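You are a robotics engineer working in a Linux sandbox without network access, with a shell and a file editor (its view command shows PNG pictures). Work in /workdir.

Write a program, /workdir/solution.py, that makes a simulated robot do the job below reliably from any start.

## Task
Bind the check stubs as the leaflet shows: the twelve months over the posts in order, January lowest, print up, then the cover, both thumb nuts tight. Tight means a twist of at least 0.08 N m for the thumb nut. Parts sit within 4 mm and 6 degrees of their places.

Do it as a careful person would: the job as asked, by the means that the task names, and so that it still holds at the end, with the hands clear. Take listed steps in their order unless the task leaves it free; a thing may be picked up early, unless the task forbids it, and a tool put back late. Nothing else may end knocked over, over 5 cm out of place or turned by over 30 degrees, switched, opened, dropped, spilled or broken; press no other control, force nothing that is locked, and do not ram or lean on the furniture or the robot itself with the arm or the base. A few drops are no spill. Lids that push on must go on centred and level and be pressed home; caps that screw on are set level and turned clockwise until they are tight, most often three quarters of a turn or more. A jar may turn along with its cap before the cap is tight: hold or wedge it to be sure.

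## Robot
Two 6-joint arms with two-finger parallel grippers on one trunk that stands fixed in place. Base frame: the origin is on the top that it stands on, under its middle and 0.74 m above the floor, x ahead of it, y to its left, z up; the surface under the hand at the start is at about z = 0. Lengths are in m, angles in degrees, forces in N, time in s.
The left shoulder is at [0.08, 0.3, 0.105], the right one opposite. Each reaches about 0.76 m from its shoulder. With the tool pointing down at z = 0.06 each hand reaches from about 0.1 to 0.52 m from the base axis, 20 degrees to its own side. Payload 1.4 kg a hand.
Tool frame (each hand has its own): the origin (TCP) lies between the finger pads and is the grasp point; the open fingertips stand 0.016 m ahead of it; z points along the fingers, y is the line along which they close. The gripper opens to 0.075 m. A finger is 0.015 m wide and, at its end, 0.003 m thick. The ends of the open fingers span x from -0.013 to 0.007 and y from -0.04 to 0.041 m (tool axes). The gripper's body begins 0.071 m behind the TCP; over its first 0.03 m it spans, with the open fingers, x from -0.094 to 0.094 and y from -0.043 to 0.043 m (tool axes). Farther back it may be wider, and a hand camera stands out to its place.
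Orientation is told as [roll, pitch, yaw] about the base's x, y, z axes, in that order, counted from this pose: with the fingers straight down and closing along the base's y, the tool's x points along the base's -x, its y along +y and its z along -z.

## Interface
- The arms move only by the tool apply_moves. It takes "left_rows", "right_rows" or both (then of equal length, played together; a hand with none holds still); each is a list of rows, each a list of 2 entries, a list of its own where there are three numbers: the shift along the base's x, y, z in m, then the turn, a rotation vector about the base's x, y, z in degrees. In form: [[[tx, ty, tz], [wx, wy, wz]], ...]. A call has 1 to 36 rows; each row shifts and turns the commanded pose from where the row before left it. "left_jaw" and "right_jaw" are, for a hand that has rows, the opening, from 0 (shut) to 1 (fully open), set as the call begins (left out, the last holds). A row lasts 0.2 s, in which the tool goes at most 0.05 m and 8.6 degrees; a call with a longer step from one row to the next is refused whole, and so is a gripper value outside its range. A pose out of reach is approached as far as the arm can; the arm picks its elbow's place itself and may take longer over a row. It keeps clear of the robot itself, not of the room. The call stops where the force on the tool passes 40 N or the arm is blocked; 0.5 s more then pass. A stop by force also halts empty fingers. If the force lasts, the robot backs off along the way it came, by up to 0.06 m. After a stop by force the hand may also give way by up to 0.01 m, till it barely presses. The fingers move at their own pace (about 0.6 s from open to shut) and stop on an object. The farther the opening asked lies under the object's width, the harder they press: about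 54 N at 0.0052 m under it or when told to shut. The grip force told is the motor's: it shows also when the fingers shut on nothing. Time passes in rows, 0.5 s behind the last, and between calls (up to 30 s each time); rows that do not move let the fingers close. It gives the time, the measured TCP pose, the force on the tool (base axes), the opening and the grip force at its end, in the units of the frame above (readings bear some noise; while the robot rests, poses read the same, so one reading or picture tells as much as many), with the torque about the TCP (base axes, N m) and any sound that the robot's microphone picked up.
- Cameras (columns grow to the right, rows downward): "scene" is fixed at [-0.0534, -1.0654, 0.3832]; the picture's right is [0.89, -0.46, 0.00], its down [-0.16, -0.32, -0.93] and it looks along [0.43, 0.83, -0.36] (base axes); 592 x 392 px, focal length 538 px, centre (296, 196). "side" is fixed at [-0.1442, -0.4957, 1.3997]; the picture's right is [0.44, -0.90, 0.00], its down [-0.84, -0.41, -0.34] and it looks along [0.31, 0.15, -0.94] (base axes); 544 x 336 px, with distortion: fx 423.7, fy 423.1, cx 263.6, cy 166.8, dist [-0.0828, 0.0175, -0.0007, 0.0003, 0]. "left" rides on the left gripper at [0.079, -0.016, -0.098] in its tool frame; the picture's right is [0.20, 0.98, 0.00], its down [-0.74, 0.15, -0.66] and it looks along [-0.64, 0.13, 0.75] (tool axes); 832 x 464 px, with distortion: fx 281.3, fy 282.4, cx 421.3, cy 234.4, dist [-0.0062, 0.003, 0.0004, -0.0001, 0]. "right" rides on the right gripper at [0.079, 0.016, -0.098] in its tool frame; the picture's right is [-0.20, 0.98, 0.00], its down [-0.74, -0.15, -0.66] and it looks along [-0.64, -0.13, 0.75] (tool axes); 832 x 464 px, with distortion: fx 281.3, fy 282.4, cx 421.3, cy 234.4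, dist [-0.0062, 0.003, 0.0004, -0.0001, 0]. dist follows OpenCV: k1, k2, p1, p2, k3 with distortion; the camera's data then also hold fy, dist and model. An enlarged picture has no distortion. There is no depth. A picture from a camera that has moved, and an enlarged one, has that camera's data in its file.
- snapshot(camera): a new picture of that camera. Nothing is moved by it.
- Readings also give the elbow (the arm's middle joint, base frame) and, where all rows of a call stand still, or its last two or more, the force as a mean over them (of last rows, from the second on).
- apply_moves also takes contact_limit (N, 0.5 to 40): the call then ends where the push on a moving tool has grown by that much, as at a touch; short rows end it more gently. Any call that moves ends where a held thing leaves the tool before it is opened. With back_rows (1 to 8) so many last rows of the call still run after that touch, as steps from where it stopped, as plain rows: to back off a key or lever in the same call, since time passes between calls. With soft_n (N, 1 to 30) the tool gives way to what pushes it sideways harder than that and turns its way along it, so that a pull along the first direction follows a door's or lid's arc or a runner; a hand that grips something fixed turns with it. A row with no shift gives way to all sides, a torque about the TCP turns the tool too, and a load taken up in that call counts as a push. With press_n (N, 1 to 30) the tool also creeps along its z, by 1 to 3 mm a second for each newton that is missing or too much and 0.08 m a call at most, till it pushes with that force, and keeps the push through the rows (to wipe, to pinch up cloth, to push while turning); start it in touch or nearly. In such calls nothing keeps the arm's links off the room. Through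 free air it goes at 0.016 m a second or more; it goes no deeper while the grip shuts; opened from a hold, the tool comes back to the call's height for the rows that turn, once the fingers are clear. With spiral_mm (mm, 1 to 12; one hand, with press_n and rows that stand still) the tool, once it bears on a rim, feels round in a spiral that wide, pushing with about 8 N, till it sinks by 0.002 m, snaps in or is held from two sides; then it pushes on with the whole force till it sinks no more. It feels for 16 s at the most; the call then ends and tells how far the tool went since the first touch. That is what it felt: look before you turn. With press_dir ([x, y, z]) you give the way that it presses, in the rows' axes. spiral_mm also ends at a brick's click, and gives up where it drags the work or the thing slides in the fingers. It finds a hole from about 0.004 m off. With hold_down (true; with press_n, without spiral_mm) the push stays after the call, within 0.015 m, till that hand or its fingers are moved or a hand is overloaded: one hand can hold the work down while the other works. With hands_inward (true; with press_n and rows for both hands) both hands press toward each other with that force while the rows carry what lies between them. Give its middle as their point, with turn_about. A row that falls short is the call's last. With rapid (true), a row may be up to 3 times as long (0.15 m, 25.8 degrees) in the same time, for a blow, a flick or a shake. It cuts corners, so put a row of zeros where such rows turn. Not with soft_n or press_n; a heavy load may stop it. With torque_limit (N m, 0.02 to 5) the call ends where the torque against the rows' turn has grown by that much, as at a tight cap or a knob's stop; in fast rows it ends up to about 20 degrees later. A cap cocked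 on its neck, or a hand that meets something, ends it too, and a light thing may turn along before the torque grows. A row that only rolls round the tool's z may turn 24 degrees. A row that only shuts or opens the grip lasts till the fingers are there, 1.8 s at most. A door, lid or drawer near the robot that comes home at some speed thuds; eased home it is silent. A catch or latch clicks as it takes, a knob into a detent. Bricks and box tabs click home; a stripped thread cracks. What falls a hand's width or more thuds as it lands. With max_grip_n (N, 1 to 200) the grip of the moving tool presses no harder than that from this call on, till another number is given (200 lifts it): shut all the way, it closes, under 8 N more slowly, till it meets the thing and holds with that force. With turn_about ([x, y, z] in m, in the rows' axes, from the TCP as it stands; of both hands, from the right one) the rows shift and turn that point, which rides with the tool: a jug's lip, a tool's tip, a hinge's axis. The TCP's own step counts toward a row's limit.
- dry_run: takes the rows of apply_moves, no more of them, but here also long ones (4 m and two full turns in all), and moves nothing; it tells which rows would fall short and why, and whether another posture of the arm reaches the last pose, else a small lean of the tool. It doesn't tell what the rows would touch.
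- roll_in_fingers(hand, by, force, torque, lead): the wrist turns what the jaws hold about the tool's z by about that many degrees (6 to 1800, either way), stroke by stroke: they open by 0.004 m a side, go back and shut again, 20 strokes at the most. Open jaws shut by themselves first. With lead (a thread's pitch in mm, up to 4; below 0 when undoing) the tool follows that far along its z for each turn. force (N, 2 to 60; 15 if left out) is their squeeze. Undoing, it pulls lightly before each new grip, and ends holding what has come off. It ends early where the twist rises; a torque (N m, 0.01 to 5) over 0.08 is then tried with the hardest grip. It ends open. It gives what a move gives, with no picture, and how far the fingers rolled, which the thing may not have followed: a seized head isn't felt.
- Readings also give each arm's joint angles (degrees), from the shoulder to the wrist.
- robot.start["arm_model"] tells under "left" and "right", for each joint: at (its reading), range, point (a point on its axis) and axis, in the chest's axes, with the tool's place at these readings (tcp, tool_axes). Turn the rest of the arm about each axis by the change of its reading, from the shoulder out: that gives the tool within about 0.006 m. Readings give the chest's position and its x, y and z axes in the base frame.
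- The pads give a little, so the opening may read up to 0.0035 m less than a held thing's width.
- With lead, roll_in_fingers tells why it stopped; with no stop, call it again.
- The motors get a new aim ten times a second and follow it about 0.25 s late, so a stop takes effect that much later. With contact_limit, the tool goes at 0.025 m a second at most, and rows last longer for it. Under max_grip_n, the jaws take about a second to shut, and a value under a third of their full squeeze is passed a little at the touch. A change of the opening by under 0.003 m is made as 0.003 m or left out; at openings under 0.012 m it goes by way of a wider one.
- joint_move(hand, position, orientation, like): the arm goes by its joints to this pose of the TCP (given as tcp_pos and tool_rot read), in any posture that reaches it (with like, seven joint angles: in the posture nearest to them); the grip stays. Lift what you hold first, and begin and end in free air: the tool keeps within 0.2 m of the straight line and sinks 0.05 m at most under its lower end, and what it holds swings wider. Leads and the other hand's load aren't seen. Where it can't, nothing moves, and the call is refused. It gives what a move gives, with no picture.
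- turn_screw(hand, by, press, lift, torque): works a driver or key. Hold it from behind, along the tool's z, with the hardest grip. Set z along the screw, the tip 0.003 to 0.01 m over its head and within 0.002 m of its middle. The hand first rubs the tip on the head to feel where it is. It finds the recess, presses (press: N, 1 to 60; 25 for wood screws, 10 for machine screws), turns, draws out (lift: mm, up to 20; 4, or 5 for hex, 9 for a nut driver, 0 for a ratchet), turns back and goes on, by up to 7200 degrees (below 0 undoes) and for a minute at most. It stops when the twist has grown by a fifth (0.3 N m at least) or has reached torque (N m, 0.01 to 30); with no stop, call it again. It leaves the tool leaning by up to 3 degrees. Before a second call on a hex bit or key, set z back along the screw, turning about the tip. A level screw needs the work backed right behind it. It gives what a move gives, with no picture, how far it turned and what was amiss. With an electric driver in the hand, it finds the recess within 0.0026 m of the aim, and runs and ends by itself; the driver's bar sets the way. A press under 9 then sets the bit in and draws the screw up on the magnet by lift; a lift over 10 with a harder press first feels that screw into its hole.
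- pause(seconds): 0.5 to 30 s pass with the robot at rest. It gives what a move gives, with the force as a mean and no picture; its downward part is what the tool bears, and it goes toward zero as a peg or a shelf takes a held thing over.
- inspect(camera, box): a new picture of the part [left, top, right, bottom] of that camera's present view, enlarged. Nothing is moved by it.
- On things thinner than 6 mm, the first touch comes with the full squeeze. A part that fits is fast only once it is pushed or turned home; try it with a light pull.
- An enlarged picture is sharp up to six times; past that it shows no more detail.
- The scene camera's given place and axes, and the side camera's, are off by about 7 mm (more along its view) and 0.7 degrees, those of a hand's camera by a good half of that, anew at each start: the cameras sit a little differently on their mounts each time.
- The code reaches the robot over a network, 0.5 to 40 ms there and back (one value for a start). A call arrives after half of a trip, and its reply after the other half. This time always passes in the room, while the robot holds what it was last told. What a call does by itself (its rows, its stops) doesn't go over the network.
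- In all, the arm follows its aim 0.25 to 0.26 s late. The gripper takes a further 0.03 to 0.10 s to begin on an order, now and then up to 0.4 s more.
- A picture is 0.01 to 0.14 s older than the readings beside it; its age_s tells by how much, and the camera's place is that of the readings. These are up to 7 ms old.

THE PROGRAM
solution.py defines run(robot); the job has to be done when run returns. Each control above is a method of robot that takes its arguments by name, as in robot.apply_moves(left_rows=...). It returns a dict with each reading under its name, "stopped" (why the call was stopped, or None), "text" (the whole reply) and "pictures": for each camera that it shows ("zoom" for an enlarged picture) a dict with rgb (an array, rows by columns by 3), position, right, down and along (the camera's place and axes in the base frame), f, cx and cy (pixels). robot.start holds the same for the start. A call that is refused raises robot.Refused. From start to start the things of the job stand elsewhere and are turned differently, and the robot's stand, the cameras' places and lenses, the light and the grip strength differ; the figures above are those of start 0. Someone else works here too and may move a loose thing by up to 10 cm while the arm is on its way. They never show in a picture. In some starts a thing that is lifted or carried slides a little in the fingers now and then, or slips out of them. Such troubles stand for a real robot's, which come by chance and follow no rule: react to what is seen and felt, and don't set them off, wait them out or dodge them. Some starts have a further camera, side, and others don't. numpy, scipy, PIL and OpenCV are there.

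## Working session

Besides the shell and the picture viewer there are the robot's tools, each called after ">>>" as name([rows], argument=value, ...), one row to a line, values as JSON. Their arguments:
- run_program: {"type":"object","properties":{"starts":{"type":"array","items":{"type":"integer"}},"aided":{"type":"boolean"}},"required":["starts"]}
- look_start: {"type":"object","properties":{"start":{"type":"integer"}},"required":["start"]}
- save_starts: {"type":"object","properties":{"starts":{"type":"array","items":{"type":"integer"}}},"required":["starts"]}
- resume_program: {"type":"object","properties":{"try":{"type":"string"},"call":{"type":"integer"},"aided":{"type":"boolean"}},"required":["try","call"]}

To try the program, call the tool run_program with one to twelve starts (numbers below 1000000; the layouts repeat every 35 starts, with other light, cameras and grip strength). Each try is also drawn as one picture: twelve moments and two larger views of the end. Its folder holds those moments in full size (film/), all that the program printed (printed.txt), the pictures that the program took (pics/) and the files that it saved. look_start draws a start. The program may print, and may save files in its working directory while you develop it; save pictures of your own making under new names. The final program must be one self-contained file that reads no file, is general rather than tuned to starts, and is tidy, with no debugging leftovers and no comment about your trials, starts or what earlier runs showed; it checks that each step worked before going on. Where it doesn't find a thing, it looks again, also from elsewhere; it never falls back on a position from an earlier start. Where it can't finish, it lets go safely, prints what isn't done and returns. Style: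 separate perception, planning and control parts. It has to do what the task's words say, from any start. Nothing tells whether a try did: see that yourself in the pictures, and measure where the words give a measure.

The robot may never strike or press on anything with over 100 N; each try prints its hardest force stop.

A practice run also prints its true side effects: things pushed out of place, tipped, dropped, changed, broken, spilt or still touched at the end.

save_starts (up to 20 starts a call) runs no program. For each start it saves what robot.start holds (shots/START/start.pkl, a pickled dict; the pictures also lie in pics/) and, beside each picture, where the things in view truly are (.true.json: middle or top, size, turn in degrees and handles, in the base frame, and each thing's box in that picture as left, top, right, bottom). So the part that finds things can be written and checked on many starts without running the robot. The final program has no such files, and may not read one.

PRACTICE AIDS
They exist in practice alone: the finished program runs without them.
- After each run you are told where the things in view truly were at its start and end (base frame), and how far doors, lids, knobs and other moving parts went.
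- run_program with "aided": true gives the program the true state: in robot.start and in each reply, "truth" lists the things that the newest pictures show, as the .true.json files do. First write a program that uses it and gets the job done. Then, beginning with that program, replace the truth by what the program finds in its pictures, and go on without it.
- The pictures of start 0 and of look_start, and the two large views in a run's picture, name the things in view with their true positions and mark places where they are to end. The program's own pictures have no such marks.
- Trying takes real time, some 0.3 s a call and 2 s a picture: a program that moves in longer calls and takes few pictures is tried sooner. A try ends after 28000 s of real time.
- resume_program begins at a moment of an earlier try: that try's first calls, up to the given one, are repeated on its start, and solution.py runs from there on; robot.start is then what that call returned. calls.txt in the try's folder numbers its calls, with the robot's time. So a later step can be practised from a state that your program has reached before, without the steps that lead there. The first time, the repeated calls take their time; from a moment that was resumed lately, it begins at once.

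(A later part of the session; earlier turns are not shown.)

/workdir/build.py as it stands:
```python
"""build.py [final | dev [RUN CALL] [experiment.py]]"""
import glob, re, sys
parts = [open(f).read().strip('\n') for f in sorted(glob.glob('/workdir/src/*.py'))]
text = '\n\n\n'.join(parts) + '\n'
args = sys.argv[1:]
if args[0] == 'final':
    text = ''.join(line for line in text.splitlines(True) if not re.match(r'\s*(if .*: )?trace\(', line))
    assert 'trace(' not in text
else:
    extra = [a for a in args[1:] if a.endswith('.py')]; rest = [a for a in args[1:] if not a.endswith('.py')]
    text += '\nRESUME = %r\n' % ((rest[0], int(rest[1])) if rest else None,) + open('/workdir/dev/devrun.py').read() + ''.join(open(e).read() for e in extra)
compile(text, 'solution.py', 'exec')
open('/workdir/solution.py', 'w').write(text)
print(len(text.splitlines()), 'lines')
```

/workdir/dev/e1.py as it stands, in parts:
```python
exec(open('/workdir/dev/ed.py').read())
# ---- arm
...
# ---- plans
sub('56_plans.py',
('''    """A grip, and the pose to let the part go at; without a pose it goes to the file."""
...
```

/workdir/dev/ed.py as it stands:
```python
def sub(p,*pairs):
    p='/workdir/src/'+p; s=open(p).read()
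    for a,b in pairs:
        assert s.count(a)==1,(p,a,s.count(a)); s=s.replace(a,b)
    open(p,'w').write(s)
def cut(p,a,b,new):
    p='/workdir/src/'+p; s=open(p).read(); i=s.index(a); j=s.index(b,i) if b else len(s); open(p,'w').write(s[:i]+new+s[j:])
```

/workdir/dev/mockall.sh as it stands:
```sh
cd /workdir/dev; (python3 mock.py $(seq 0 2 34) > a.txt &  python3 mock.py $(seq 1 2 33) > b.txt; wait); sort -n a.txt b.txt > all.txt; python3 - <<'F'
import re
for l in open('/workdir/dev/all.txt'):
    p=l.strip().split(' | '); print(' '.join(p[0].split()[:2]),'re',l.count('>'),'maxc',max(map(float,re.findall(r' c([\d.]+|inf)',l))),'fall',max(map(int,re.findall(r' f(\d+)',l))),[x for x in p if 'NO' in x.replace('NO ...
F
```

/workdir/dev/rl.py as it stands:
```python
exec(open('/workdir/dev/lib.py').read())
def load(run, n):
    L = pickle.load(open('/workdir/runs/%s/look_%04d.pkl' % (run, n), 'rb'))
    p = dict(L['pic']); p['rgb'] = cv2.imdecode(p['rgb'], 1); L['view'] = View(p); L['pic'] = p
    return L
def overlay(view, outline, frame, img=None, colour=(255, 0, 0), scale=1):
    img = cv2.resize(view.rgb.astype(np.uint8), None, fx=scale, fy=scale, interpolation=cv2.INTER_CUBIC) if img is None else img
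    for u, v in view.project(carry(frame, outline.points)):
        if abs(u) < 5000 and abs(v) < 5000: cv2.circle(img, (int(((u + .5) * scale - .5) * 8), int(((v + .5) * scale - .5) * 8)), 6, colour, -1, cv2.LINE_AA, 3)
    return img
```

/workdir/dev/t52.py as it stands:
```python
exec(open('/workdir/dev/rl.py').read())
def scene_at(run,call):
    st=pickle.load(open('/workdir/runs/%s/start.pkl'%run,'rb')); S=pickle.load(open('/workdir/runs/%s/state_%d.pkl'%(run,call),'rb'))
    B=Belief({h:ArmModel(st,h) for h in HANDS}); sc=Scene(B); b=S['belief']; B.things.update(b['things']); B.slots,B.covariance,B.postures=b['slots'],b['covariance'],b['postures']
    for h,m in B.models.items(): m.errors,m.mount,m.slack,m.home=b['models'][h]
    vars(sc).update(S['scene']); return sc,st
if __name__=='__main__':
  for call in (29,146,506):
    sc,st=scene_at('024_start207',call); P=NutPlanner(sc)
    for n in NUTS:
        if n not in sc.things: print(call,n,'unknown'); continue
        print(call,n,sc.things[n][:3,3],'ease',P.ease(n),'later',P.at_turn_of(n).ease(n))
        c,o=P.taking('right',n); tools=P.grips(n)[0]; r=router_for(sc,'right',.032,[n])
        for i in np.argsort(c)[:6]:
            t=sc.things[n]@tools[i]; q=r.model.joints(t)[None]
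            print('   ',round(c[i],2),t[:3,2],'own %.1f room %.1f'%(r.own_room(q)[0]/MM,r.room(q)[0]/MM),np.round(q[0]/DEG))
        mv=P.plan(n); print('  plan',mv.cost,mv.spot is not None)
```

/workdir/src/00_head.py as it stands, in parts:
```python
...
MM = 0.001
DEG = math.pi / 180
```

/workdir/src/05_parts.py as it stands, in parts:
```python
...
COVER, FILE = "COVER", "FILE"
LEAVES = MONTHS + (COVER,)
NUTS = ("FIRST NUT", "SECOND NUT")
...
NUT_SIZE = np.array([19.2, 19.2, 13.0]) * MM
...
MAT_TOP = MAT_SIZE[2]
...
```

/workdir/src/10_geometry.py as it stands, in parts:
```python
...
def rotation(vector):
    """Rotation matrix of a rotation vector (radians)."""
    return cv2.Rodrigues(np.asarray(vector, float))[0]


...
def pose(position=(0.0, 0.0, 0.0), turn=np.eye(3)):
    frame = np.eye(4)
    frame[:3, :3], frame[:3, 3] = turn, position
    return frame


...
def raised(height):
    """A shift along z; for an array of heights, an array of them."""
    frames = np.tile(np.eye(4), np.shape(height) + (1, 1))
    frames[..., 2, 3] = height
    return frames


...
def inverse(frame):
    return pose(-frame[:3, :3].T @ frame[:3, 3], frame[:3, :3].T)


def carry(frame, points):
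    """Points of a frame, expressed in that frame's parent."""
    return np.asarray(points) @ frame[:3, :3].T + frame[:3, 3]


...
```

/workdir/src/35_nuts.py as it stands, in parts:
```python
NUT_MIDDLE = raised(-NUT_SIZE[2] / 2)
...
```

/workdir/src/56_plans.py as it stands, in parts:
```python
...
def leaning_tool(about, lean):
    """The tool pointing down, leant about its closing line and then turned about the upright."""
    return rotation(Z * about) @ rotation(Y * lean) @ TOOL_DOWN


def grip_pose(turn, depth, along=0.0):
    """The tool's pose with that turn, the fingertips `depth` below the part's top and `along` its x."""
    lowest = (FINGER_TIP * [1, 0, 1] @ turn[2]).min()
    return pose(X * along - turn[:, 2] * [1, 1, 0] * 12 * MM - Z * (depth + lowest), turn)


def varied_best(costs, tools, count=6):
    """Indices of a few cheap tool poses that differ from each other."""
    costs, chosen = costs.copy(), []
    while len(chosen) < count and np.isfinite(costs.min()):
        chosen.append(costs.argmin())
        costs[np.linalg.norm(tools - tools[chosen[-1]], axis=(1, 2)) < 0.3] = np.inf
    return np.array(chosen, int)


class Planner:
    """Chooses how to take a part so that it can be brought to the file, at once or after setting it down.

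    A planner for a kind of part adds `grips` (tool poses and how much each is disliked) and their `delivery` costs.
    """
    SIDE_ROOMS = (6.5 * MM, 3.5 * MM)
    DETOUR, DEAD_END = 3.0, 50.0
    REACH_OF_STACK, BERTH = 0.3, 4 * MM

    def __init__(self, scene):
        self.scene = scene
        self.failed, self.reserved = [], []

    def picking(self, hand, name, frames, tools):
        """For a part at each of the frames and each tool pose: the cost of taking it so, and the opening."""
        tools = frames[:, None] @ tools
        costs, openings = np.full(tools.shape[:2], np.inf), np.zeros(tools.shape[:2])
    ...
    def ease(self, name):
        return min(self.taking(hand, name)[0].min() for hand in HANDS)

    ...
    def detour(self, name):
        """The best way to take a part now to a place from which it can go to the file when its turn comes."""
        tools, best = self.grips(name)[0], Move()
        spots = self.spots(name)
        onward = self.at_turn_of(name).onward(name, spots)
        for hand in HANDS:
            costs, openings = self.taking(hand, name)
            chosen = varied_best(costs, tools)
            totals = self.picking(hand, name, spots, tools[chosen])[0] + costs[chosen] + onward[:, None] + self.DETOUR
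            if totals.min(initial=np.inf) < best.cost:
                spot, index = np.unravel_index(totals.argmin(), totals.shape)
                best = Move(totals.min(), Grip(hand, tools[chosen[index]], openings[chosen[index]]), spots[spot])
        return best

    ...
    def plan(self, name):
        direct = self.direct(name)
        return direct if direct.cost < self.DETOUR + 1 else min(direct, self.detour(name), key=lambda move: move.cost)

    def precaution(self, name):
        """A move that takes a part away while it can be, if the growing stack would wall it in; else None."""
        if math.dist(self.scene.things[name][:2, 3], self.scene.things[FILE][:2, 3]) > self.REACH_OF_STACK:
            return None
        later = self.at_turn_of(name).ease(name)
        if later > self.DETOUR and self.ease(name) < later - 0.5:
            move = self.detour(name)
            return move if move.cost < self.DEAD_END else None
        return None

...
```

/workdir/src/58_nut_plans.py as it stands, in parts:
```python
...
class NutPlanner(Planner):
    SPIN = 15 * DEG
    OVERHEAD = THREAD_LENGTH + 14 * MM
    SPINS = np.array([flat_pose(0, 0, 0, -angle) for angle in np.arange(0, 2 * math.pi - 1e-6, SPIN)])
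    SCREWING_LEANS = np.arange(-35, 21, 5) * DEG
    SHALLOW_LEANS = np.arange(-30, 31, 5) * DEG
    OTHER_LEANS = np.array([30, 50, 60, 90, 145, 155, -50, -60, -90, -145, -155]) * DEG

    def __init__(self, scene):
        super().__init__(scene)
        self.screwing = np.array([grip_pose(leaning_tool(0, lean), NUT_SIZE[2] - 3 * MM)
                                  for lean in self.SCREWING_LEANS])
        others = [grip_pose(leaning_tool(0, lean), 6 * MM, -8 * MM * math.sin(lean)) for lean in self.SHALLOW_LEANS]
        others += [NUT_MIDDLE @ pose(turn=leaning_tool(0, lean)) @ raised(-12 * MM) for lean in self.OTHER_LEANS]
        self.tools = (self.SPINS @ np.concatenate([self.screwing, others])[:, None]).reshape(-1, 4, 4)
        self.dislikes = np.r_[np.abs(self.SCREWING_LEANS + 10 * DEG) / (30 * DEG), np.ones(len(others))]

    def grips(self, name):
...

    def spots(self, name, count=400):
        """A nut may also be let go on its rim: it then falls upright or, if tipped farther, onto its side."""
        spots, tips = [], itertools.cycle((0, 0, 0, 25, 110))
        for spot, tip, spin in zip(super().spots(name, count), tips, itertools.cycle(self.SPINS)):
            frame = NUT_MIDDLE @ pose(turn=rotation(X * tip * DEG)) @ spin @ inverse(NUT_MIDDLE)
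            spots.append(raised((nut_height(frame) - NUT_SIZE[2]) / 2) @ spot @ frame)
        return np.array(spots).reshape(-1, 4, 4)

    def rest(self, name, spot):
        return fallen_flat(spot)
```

```bash
cd /workdir && cat > dev/t73.py <<'E'
exec(open('/workdir/dev/t52.py').read().split("if __name__")[0])
import sys,time
sc,st=scene_at('041_start437',431); n=NUTS[0]; sc.belief.things.pop(NUTS[1]); F=sc.things[FILE]
sc.belief.things[FILE]=F=pose((0.04,-0.25,0))@F
for k in list(sc.things):
    if k in LEAVES: sc.belief.things[k]=pose((0.04,-0.25,0))@sc.things[k]
sets={'old':[30,50,60,90,145,155,-50,-60,-90,-145,-155],'new':[30,40,50,60,90,120,130,140,150,165,-40,-50,-60,-90,-120,-130,-140,-150,-165]}
spots=[(sx*(0.052+d),0) for sx in (1,-1) for d in (0.022,0.035,0.05)]+[(0,sy*(0.024+d)) for sy in (1,-1) for d in (0.025,0.035,0.05)]
key=sys.argv[1]; NutPlanner.OTHER_LEANS=np.array(sets[key])*DEG
for label,tip,spin in (('up',0,0),('down',180,0),('side0',90,0),('side90',90,90)):
    out=[];t0=time.time()
    for x,y in spots:
        p=carry(F,np.array([x,y,0.])); h=NUT_SIZE[2]/2 if tip!=90 else NUT_SIZE[0]/2
        sc.belief.things[n]=pose((p[0],p[1],MAT_TOP+h),rotation(Z*spin*DEG)@rotation(X*tip*DEG))@inverse(NUT_MIDDLE)
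        out.append('%4.0f'%NutPlanner(sc).plan(n).cost)
    print(key,'%-7s'%label,' '.join(out),'%.0fs'%(time.time()-t0))
E
(python3 dev/t73.py old > /tmp/o.txt & python3 dev/t73.py new > /tmp/n.txt; wait); cat /tmp/o.txt /tmp/n.txt; tail -22 runs/039_start447/calls.txt | tr '\n' ';'
```

```text
old up       inf  inf    1  inf  inf    1  inf    6    4  inf    5    1 7s
old down     inf  inf   64  inf  inf  inf  inf  inf  inf  inf  inf  inf 7s
old side0    inf    5    5  inf  inf  inf  inf  inf    5  inf  inf   64 8s
old side90   inf  inf  inf  inf   64   64  inf  inf  inf  inf  inf  inf 7s
new up       inf  inf    1  inf  inf    1  inf    6    4  inf    5    1 8s
new down     inf  inf   64  inf  inf  inf  inf  inf  inf  inf  inf  inf 8s
new side0    inf    5    5  inf  inf   64  inf  inf    5  inf  inf   64 8s
new side90   inf   64   64  inf   64   64  inf  inf  inf  inf  inf   64 8s
830 1145.4 s apply_moves;831 1146.3 s apply_moves;832 1149.7 s apply_moves;833 1150.4 s apply_moves;834 1151.5 s apply_moves;835 1153.0 s apply_moves;836 1153.9 s apply_moves;837 1155.0 s apply_moves;838 1155.8 s apply_moves;839 1156.9 s apply_moves;840 1157.9 s apply_moves;841 1158.8 s apply_moves;842 1159.5 s apply_moves;843 1159.5 s inspect;844 1159.6 s snapshot;845 1160.4 s apply_moves;846 1161.5 s apply_moves;847 1164.9 s apply_moves;848 1165.8 s apply_moves;849 1167.5 s apply_moves;850 1168.6 s apply_moves;851 1172.5 s apply_moves;
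```

```bash
cd /workdir && python3 - <<'E'
exec(open('/workdir/dev/ed.py').read())
sub('58_nut_plans.py',
("""    SHALLOW_LEANS = np.arange(-30, 31, 5) * DEG
    OTHER_LEANS = np.array([30, 50, 60, 90, 145, 155, -50, -60, -90, -145, -155]) * DEG
""","""    SHALLOW_LEANS = np.arange(-45, 46, 5) * DEG
    SIDE_LEANS = np.array([50, 60, 75, 90, 105, 120, 130, -50, -60, -75, -90, -105, -120, -130]) * DEG
    OVERTURNED = NUT_MIDDLE @ pose(turn=rotation(X * math.pi)) @ inverse(NUT_MIDDLE)
"""),
("""        others = [grip_pose(leaning_tool(0, lean), 6 * MM, -8 * MM * math.sin(lean)) for lean in self.SHALLOW_LEANS]
        others += [NUT_MIDDLE @ pose(turn=leaning_tool(0, lean)) @ raised(-12 * MM) for lean in self.OTHER_LEANS]
        self.tools = (self.SPINS @ np.concatenate([self.screwing, others])[:, None]).reshape(-1, 4, 4)
        self.dislikes = np.r_[np.abs(self.SCREWING_LEANS + 10 * DEG) / (30 * DEG), np.ones(len(others))]
""","""        shallow = [grip_pose(leaning_tool(0, lean), 6 * MM, -8 * MM * math.sin(lean)) for lean in self.SHALLOW_LEANS]
        sides = [NUT_MIDDLE @ pose(turn=leaning_tool(0, lean)) @ raised(-12 * MM) for lean in self.SIDE_LEANS]
        tools = np.concatenate([self.screwing, shallow, self.OVERTURNED @ shallow, sides])
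        self.tools = (self.SPINS @ tools[:, None]).reshape(-1, 4, 4)
        slant = np.maximum(1, np.abs(self.SHALLOW_LEANS) / (10 * DEG) - 2)
        self.dislikes = np.r_[np.abs(self.SCREWING_LEANS + 10 * DEG) / (30 * DEG), slant, slant, np.ones(len(sides))]
"""))
E
python3 build.py dev >/dev/null; python3 dev/t73.py new; cat >> dev/t73.py <<'E'
for label,tip in (('down',180),('side',90)):
    out=[]
    for p in ((0.3,0.2),(0.45,0.1),(0.2,-0.2),(0.42,-0.25)):
        h=NUT_SIZE[2]/2 if tip!=90 else NUT_SIZE[0]/2
        sc.belief.things[n]=pose((p[0],p[1],MAT_TOP+h),rotation(X*tip*DEG))@inverse(NUT_MIDDLE); P=NutPlanner(sc); out.append('%4.0f/%.0f'%(P.plan(n).cost,P.ease(n)))
    print('open',label,*out)
E
sed -i "s/out.append('%4.0f'%NutPlanner(sc).plan(n).cost)/P=NutPlanner(sc); out.append('%3.0f\/%-3.0f'%(P.plan(n).cost,P.ease(n)))/" dev/t73.py; python3 dev/t73.py new
```

```text
new up       inf    6    1  inf    6    1  inf    6    4  inf    5    1 9s
new down     inf   65   64  inf   65   64  inf   65   66  inf   64   64 10s
new side0    inf    5    5  inf  inf   64  inf  inf    5  inf  inf   64 9s
new side90   inf    5    5  inf   64   64  inf  inf  inf  inf  inf   64 10s
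new up      inf/inf   6/2     1/0   inf/inf   6/2     1/0   inf/inf   6/2     4/0   inf/inf   5/1     1/0   12s
new down    inf/inf  65/2    64/1   inf/inf  65/2    64/1   inf/inf  65/2    66/1   inf/inf  64/1    64/1   11s
new side0   inf/inf   5/1     5/1   inf/inf inf/inf  64/1   inf/inf inf/inf   5/1   inf/inf inf/2    64/1   10s
new side90  inf/inf   5/1     5/1   inf/inf  64/1    64/1   inf/inf inf/inf inf/inf inf/inf inf/inf  64/1   10s
open down   65/1   64/1   65/1  inf/1
open side   64/1   65/2    6/1    5/1
```

```bash
cd /workdir && python3 - <<'E'
exec(open('/workdir/dev/ed.py').read())
sub('56_plans.py',
("def varied_best(costs, tools, count=6):","def varied_best(costs, tools, count):"),
("    DETOUR, DEAD_END = 3.0, 50.0\n","    DETOUR, DEAD_END = 3.0, 50.0\n    CHOICES = 6\n"),
("""            chosen = varied_best(costs, tools)
            totals = self.picking(hand, name, spots,""","""            chosen = varied_best(costs, tools, self.CHOICES)
            totals = self.picking(hand, name, spots,"""),
("""            chosen = varied_best(costs, tools)
            totals = self.picking(hand, name, rests,""","""            chosen = varied_best(costs, tools, Planner.CHOICES)
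            totals = self.picking(hand, name, rests,"""),
("if later > self.DETOUR and self.ease(name) < later - 0.5:","if later > self.DETOUR - 1 and self.ease(name) < later - 0.5:"))
sub('58_nut_plans.py',("    SPIN = 15 * DEG\n","    SPIN, CHOICES = 15 * DEG, 40\n"))
E
python3 build.py dev >/dev/null; python3 dev/t73.py new; cp dev/all.txt /tmp/all_before.txt; timeout 500 bash dev/mockall.sh > /tmp/mock_new.txt 2>&1; grep -v "\[\]" /tmp/mock_new.txt | cut -c1-170; wc -l /tmp/mock_new.txt; grep -c EARLY /tmp/all_before.txt dev/all.txt; grep EARLY /tmp/all_before.txt | cut -d' ' -f1 | tr '\n' ' '
```

```text
new up      inf/inf   6/2     1/0   inf/inf   6/2     1/0   inf/inf   6/2     4/0   inf/inf   5/1     1/0   10s
new down    inf/inf  65/2    64/1   inf/inf  65/2    64/1   inf/inf  65/2    66/1   inf/inf  64/1    64/1   10s
new side0   inf/inf   5/1     5/1   inf/inf inf/inf  64/1   inf/inf inf/inf   5/1   inf/inf inf/2    64/1   10s
new side90  inf/inf   5/1     5/1   inf/inf  64/1    64/1   inf/inf inf/inf inf/inf inf/inf inf/inf  64/1   9s
open down   65/1   64/1   65/1  inf/1
open side   64/1   65/2    5/1    5/1
Traceback (most recent call last):
  File "/workdir/dev/mock.py", line 51, in <module>
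    mv=P.plan(n)
  File "/workdir/src/57_leaf_plans.py", line 27, in plan
    return move if move.cost < self.SLIDING + 0.5 else min(move, self.slide(name), key=lambda move: move.cost)
                                                                 ~~~~~~~~~~^^^^^^
  File "/workdir/src/57_leaf_plans.py", line 38, in slide
    chosen = varied_best(costs, self.TOUCHES)
TypeError: varied_best() missing 1 required positional argument: 'count'
Traceback (most recent call last):
  File "/workdir/dev/mock.py", line 51, in <module>
    mv=P.plan(n)
  File "/workdir/src/57_leaf_plans.py", line 27, in plan
    return move if move.cost < self.SLIDING + 0.5 else min(move, self.slide(name), key=lambda move: move.cost)
                                                                 ~~~~~~~~~~^^^^^^
  File "/workdir/src/57_leaf_plans.py", line 38, in slide
    chosen = varied_best(costs, self.TOUCHES)
TypeError: varied_best() missing 1 required positional argument: 'count'
1 12s re 2 maxc 3.6 fall 55 ['1 12s EARLY COV r-1 a-15 u-10 >']
4 11s re 1 maxc 2.4 fall 55 ['4 11s EARLY COV l+1 a-35 u-6 >']
8 14s re 3 maxc 3.2 fall 55 ['8 14s EARLY COV r+1 a-20 u37 >']
11 11s re 1 maxc 2.9 fall 60 ['11 11s EARLY COV l+1 a-5 u26 >']
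17 14s re 2 maxc 1.8 fall 60 ['17 14s EARLY OCT l+1 a20 u32 >']
19 17s re 4 maxc 1.9 fall 74 ['19 17s EARLY COV r+1 a0 u14 >']
37 /tmp/mock_new.txt
/tmp/all_before.txt:7
dev/all.txt:6
1 4 8 11 17 19 22 
```

```bash
cd /workdir && cat dev/rl.py | head -12; python3 - <<'E'
exec(open('/workdir/dev/ed.py').read())
sub('56_plans.py',("def varied_best(costs, tools, count):","def varied_best(costs, tools, count=6):"),
("varied_best(costs, tools, Planner.CHOICES)","varied_best(costs, tools)"))
E
cat > dev/t74.py <<'E'
exec(open('/workdir/dev/t52.py').read().split("if __name__")[0])
import sys,time
if sys.argv[1]=='old':
    exec(open('/workdir/bak/src_h/56_plans.py').read()); exec(open('/workdir/bak/src_h/58_nut_plans.py').read())
sc,st=scene_at('041_start437',431); n=NUTS[0]; sc.belief.things.pop(NUTS[1])
for k in list(sc.things):
    if k in LEAVES or k==FILE: sc.belief.things[k]=pose((0.04,-0.25,0))@sc.things[k]
rnd=np.random.default_rng(0); t0=time.time()
pts=[(x,y) for x in (0.2,0.3,0.43) for y in (-0.25,-0.15,0.07,0.2)]
for label,tip in (('down',180),('side',90)):
    out=[]
    for p in pts:
        h=NUT_SIZE[2]/2 if tip!=90 else NUT_SIZE[0]/2
        sc.belief.things[n]=pose((p[0],p[1],MAT_TOP+h),rotation(Z*rnd.uniform(0,6.28))@rotation(X*tip*DEG))@inverse(NUT_MIDDLE)
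        seq=''
        for step in range(5):
            P=NutPlanner(sc); mv=P.plan(n)
            if not mv.grip: seq+='X'; break
            if mv.spot is None: seq+='!'; break
            fr=P.rest(n,mv.spot); sc.belief.things[n]=fr; seq+='u' if fr[2,2]>.9 else 'd' if fr[2,2]<-.9 else 's'
        out.append(seq)
    print(sys.argv[1],label,*out,'%.0fs'%(time.time()-t0))
E
(python3 dev/t74.py old > /tmp/o.txt 2>&1 & python3 dev/t74.py new > /tmp/n.txt 2>&1; wait); cat /tmp/o.txt /tmp/n.txt
```

```text
exec(open('/workdir/dev/lib.py').read())
def load(run, n):
    L = pickle.load(open('/workdir/runs/%s/look_%04d.pkl' % (run, n), 'rb'))
    p = dict(L['pic']); p['rgb'] = cv2.imdecode(p['rgb'], 1); L['view'] = View(p); L['pic'] = p
    return L
def overlay(view, outline, frame, img=None, colour=(255, 0, 0), scale=1):
    img = cv2.resize(view.rgb.astype(np.uint8), None, fx=scale, fy=scale, interpolation=cv2.INTER_CUBIC) if img is None else img
    for u, v in view.project(carry(frame, outline.points)):
        if abs(u) < 5000 and abs(v) < 5000: cv2.circle(img, (int(((u + .5) * scale - .5) * 8), int(((v + .5) * scale - .5) * 8)), 6, colour, -1, cv2.LINE_AA, 3)
    return img
old down su! sX X X sX ssu! X X X sX X X 12s
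old side su! u! u! u! u! u! sssss u! u! X u! u! 27s
new down su! su! su! su! su! ssu! ssu! X X ssu! su! ssu! 26s
new side sssss u! u! u! u! u! su! u! u! X u! u! 41s
```

```bash
cd /workdir && python3 - <<'E'
exec(open('/workdir/dev/ed.py').read())
sub('58_nut_plans.py',
("""    def spots(self, name, count=400):
        \"\"\"A nut may also be let go on its rim: it then falls upright or, if tipped farther, onto its side.\"\"\"
        spots, tips = [], itertools.cycle((0, 0, 0, 25, 110))
""","""    def spots(self, name, count=900):
        \"\"\"A nut may also be let go on its rim: it then falls upright or, if tipped farther, onto its side.\"\"\"
        spots, tips = [], itertools.cycle((0, 0, 25, 110, 25, 110, 110))
"""))
E
(python3 dev/t74.py new > /tmp/n.txt 2>&1 & python3 dev/t73.py new > /tmp/o.txt 2>&1; wait); cat /tmp/n.txt; head -4 /tmp/o.txt; timeout 400 bash dev/mockall.sh > /tmp/mock_new.txt 2>&1; grep -v "\[\]" /tmp/mock_new.txt | cut -c1-150; wc -l < /tmp/mock_new.txt; grep "^17 " dev/all.txt | tr '|' '\n' | grep -i "nut\|FIR\|SEC"
```

```text
new down ssu! su! ssu! ssu! ssu! ssu! ssu! ssu! su! ssu! ssu! ssu! 61s
new side u! u! u! u! u! u! u! u! u! su! u! u! 83s
new up      inf/inf   6/2     1/0   inf/inf   6/2     1/0   inf/inf   6/2     4/0   inf/inf   5/1     1/0   15s
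new down    inf/inf  65/2    64/1   inf/inf  65/2    64/1   inf/inf  65/2    65/1   inf/inf  64/1    64/1   17s
new side0   inf/inf   5/1     5/1   inf/inf inf/inf  64/1   inf/inf inf/inf   5/1   inf/inf  65/2    64/1   15s
new side90  inf/inf   5/1     5/1   inf/inf  64/1    64/1   inf/inf inf/inf inf/inf inf/inf inf/inf  64/1   15s
1 11s re 2 maxc 3.6 fall 55 ['1 11s EARLY COV r-1 a-15 u-10 >']
4 10s re 1 maxc 2.4 fall 55 ['4 10s EARLY COV l+1 a-35 u-6 >']
8 12s re 3 maxc 3.2 fall 55 ['8 12s EARLY COV r+1 a-20 u37 >']
10 13s re 2 maxc 1.3 fall 55 ['MAY SLID> l+1 a-25 u-5 c0.1 f30']
11 10s re 1 maxc 2.9 fall 60 ['11 10s EARLY COV l+1 a-5 u26 >']
17 14s re 2 maxc 1.8 fall 60 ['17 14s EARLY OCT l+1 a20 u32 >']
19 18s re 4 maxc 1.9 fall 74 ['19 18s EARLY COV r+1 a0 u14 >']
22 11s re 1 maxc 1.4 fall 62 ['22 11s EARLY COV l+1 a-5 u26 >']
29 14s re 3 maxc 1.1 fall 60 ['MAY SLID> r-1 a-20 u4 c0.8 f24', 'JUL SLID> r-1 a-20 u4 c0.0 f1']
31 10s re 1 maxc 1.0 fall 62 ['OCT SLID> l+1 a-20 u-4 c0.0 f2']
35
 FIR l l-25 > l l15 c0.6 m120 Sl15/120 c0.4 
 SEC l l15 c0.5 m120 Sl15/120 c0.4
```

```bash
cd /workdir && python3 dev/lint.py | tail -30; python3 build.py final && wc -l solution.py && awk 'length>120' solution.py | wc -l; grep -n -i -E "trace|truth|pickle|open\(" solution.py | head; ls bak; ls
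```

```text
unused local yaw search
unused local aside cylinder_sides
unused local along knurl_outline
unused local spread fit_knurl
unused local spread find_nut
unused local ink month_scores
unused local beside observe
unused local lens count_shown
unused local boxes slide_spots
unused local wanted paced
unused local lean sight_posts
unused local hover sight_posts
unused local heights sight_posts
unused globals ['os', 'run', 'sys']
stored only set()
2915 lines
2915 solution.py
0
final_029.py
final_033.py
final_039.py
src_a
src_b
src_c
src_d
src_e
src_f
src_g
src_h
bak
build.py
dev
pics
runs
shots
solution.py
src
start0
```

```bash
cd /workdir && sed -n 1,60p solution.py; grep -n -E "\bos\.|\bsys\." solution.py | head; cp solution.py bak/final_042.py; cp -r src bak/src_i; python3 -c "import solution; print('ok')"
```

```text
"""Binds the check stubs: twelve months and the cover go over the posts, then both thumb nuts are screwed tight.

Perception  fits the outlines of the known parts to the hand cameras' pictures and keeps a joint estimate of
            the parts' places and of the arms' errors.
Planning    chooses hands, grips, places to set a part down, and collision-free routes.
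Control     moves the arms, checks each step by sight or by feel, and tries again after a setback.
"""
import contextlib
import copy
import functools
import itertools
import math
from dataclasses import dataclass, field, replace

import cv2
import numpy as np
from scipy import ndimage
from scipy.spatial.transform import Rotation

MM = 0.001
DEG = math.pi / 180


# ================================================================ the parts

MONTHS = ("JANUARY", "FEBRUARY", "MARCH", "APRIL", "MAY", "JUNE", "JULY", "AUGUST",
          "SEPTEMBER", "OCTOBER", "NOVEMBER", "DECEMBER")
COVER, FILE = "COVER", "FILE"
LEAVES = MONTHS + (COVER,)
NUTS = ("FIRST NUT", "SECOND NUT")
TIPS = {"FIRST NUT": "FIRST TIP", "SECOND NUT": "SECOND TIP"}

# Each part has its frame in the middle of its top face; x runs along the print.
PAD_SIZE = np.array([105.0, 52.0, 10.0]) * MM
COVER_SIZE = np.array([109.0, 54.0, 8.0]) * MM
BASE_SIZE = np.array([130.0, 75.0, 12.0]) * MM
NUT_SIZE = np.array([19.2, 19.2, 13.0]) * MM
NUT_TEETH, TOOTH_DEPTH, BORE_RADIUS = 24, 0.6 * MM, 2.9 * MM
HOLES = np.array([[-35.0, 14.0, 0.0], [35.0, 14.0, 0.0]]) * MM
HOLE_RADIUS = 3.8 * MM
LABEL_SIZE, LABEL_MIDDLE = (70 * MM, 22 * MM), (0.0, -11 * MM, 0.0)
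POST_HEIGHT, POST_RADIUS = 137 * MM, 2.9 * MM
THREAD_LENGTH, THREAD_RADIUS, TIP_RADIUS = 10.2 * MM, 2.5 * MM, 1.55 * MM
# How high a nut stands over the cover where its thread begins and where it ends, and the turns between.
NUT_ON, NUT_HOME, NUT_TURNS = 7 * MM, 2 * MM, 6
DASHES, DASH_SIZE = np.array([[-46.5, -25.0, 0.0], [46.5, -25.0, 0.0]]) * MM, (12 * MM, 2 * MM)
MAT_SIZE = np.array([287.0, 680.0, 6.0]) * MM
MAT_TOP = MAT_SIZE[2]
LEAFLET_WIDTH, LEAFLET_HEIGHT, LEAFLET_LEAN = 0.42, 0.32, 28 * DEG
CLOTH_HEIGHT = 80 * MM


def size_of(name):
    if name in NUTS:
        return NUT_SIZE
    return {COVER: COVER_SIZE, FILE: BASE_SIZE}.get(name, PAD_SIZE)


def bounds_of(name):
    """Two opposite corners of the box round a part, in its frame."""
ok
```

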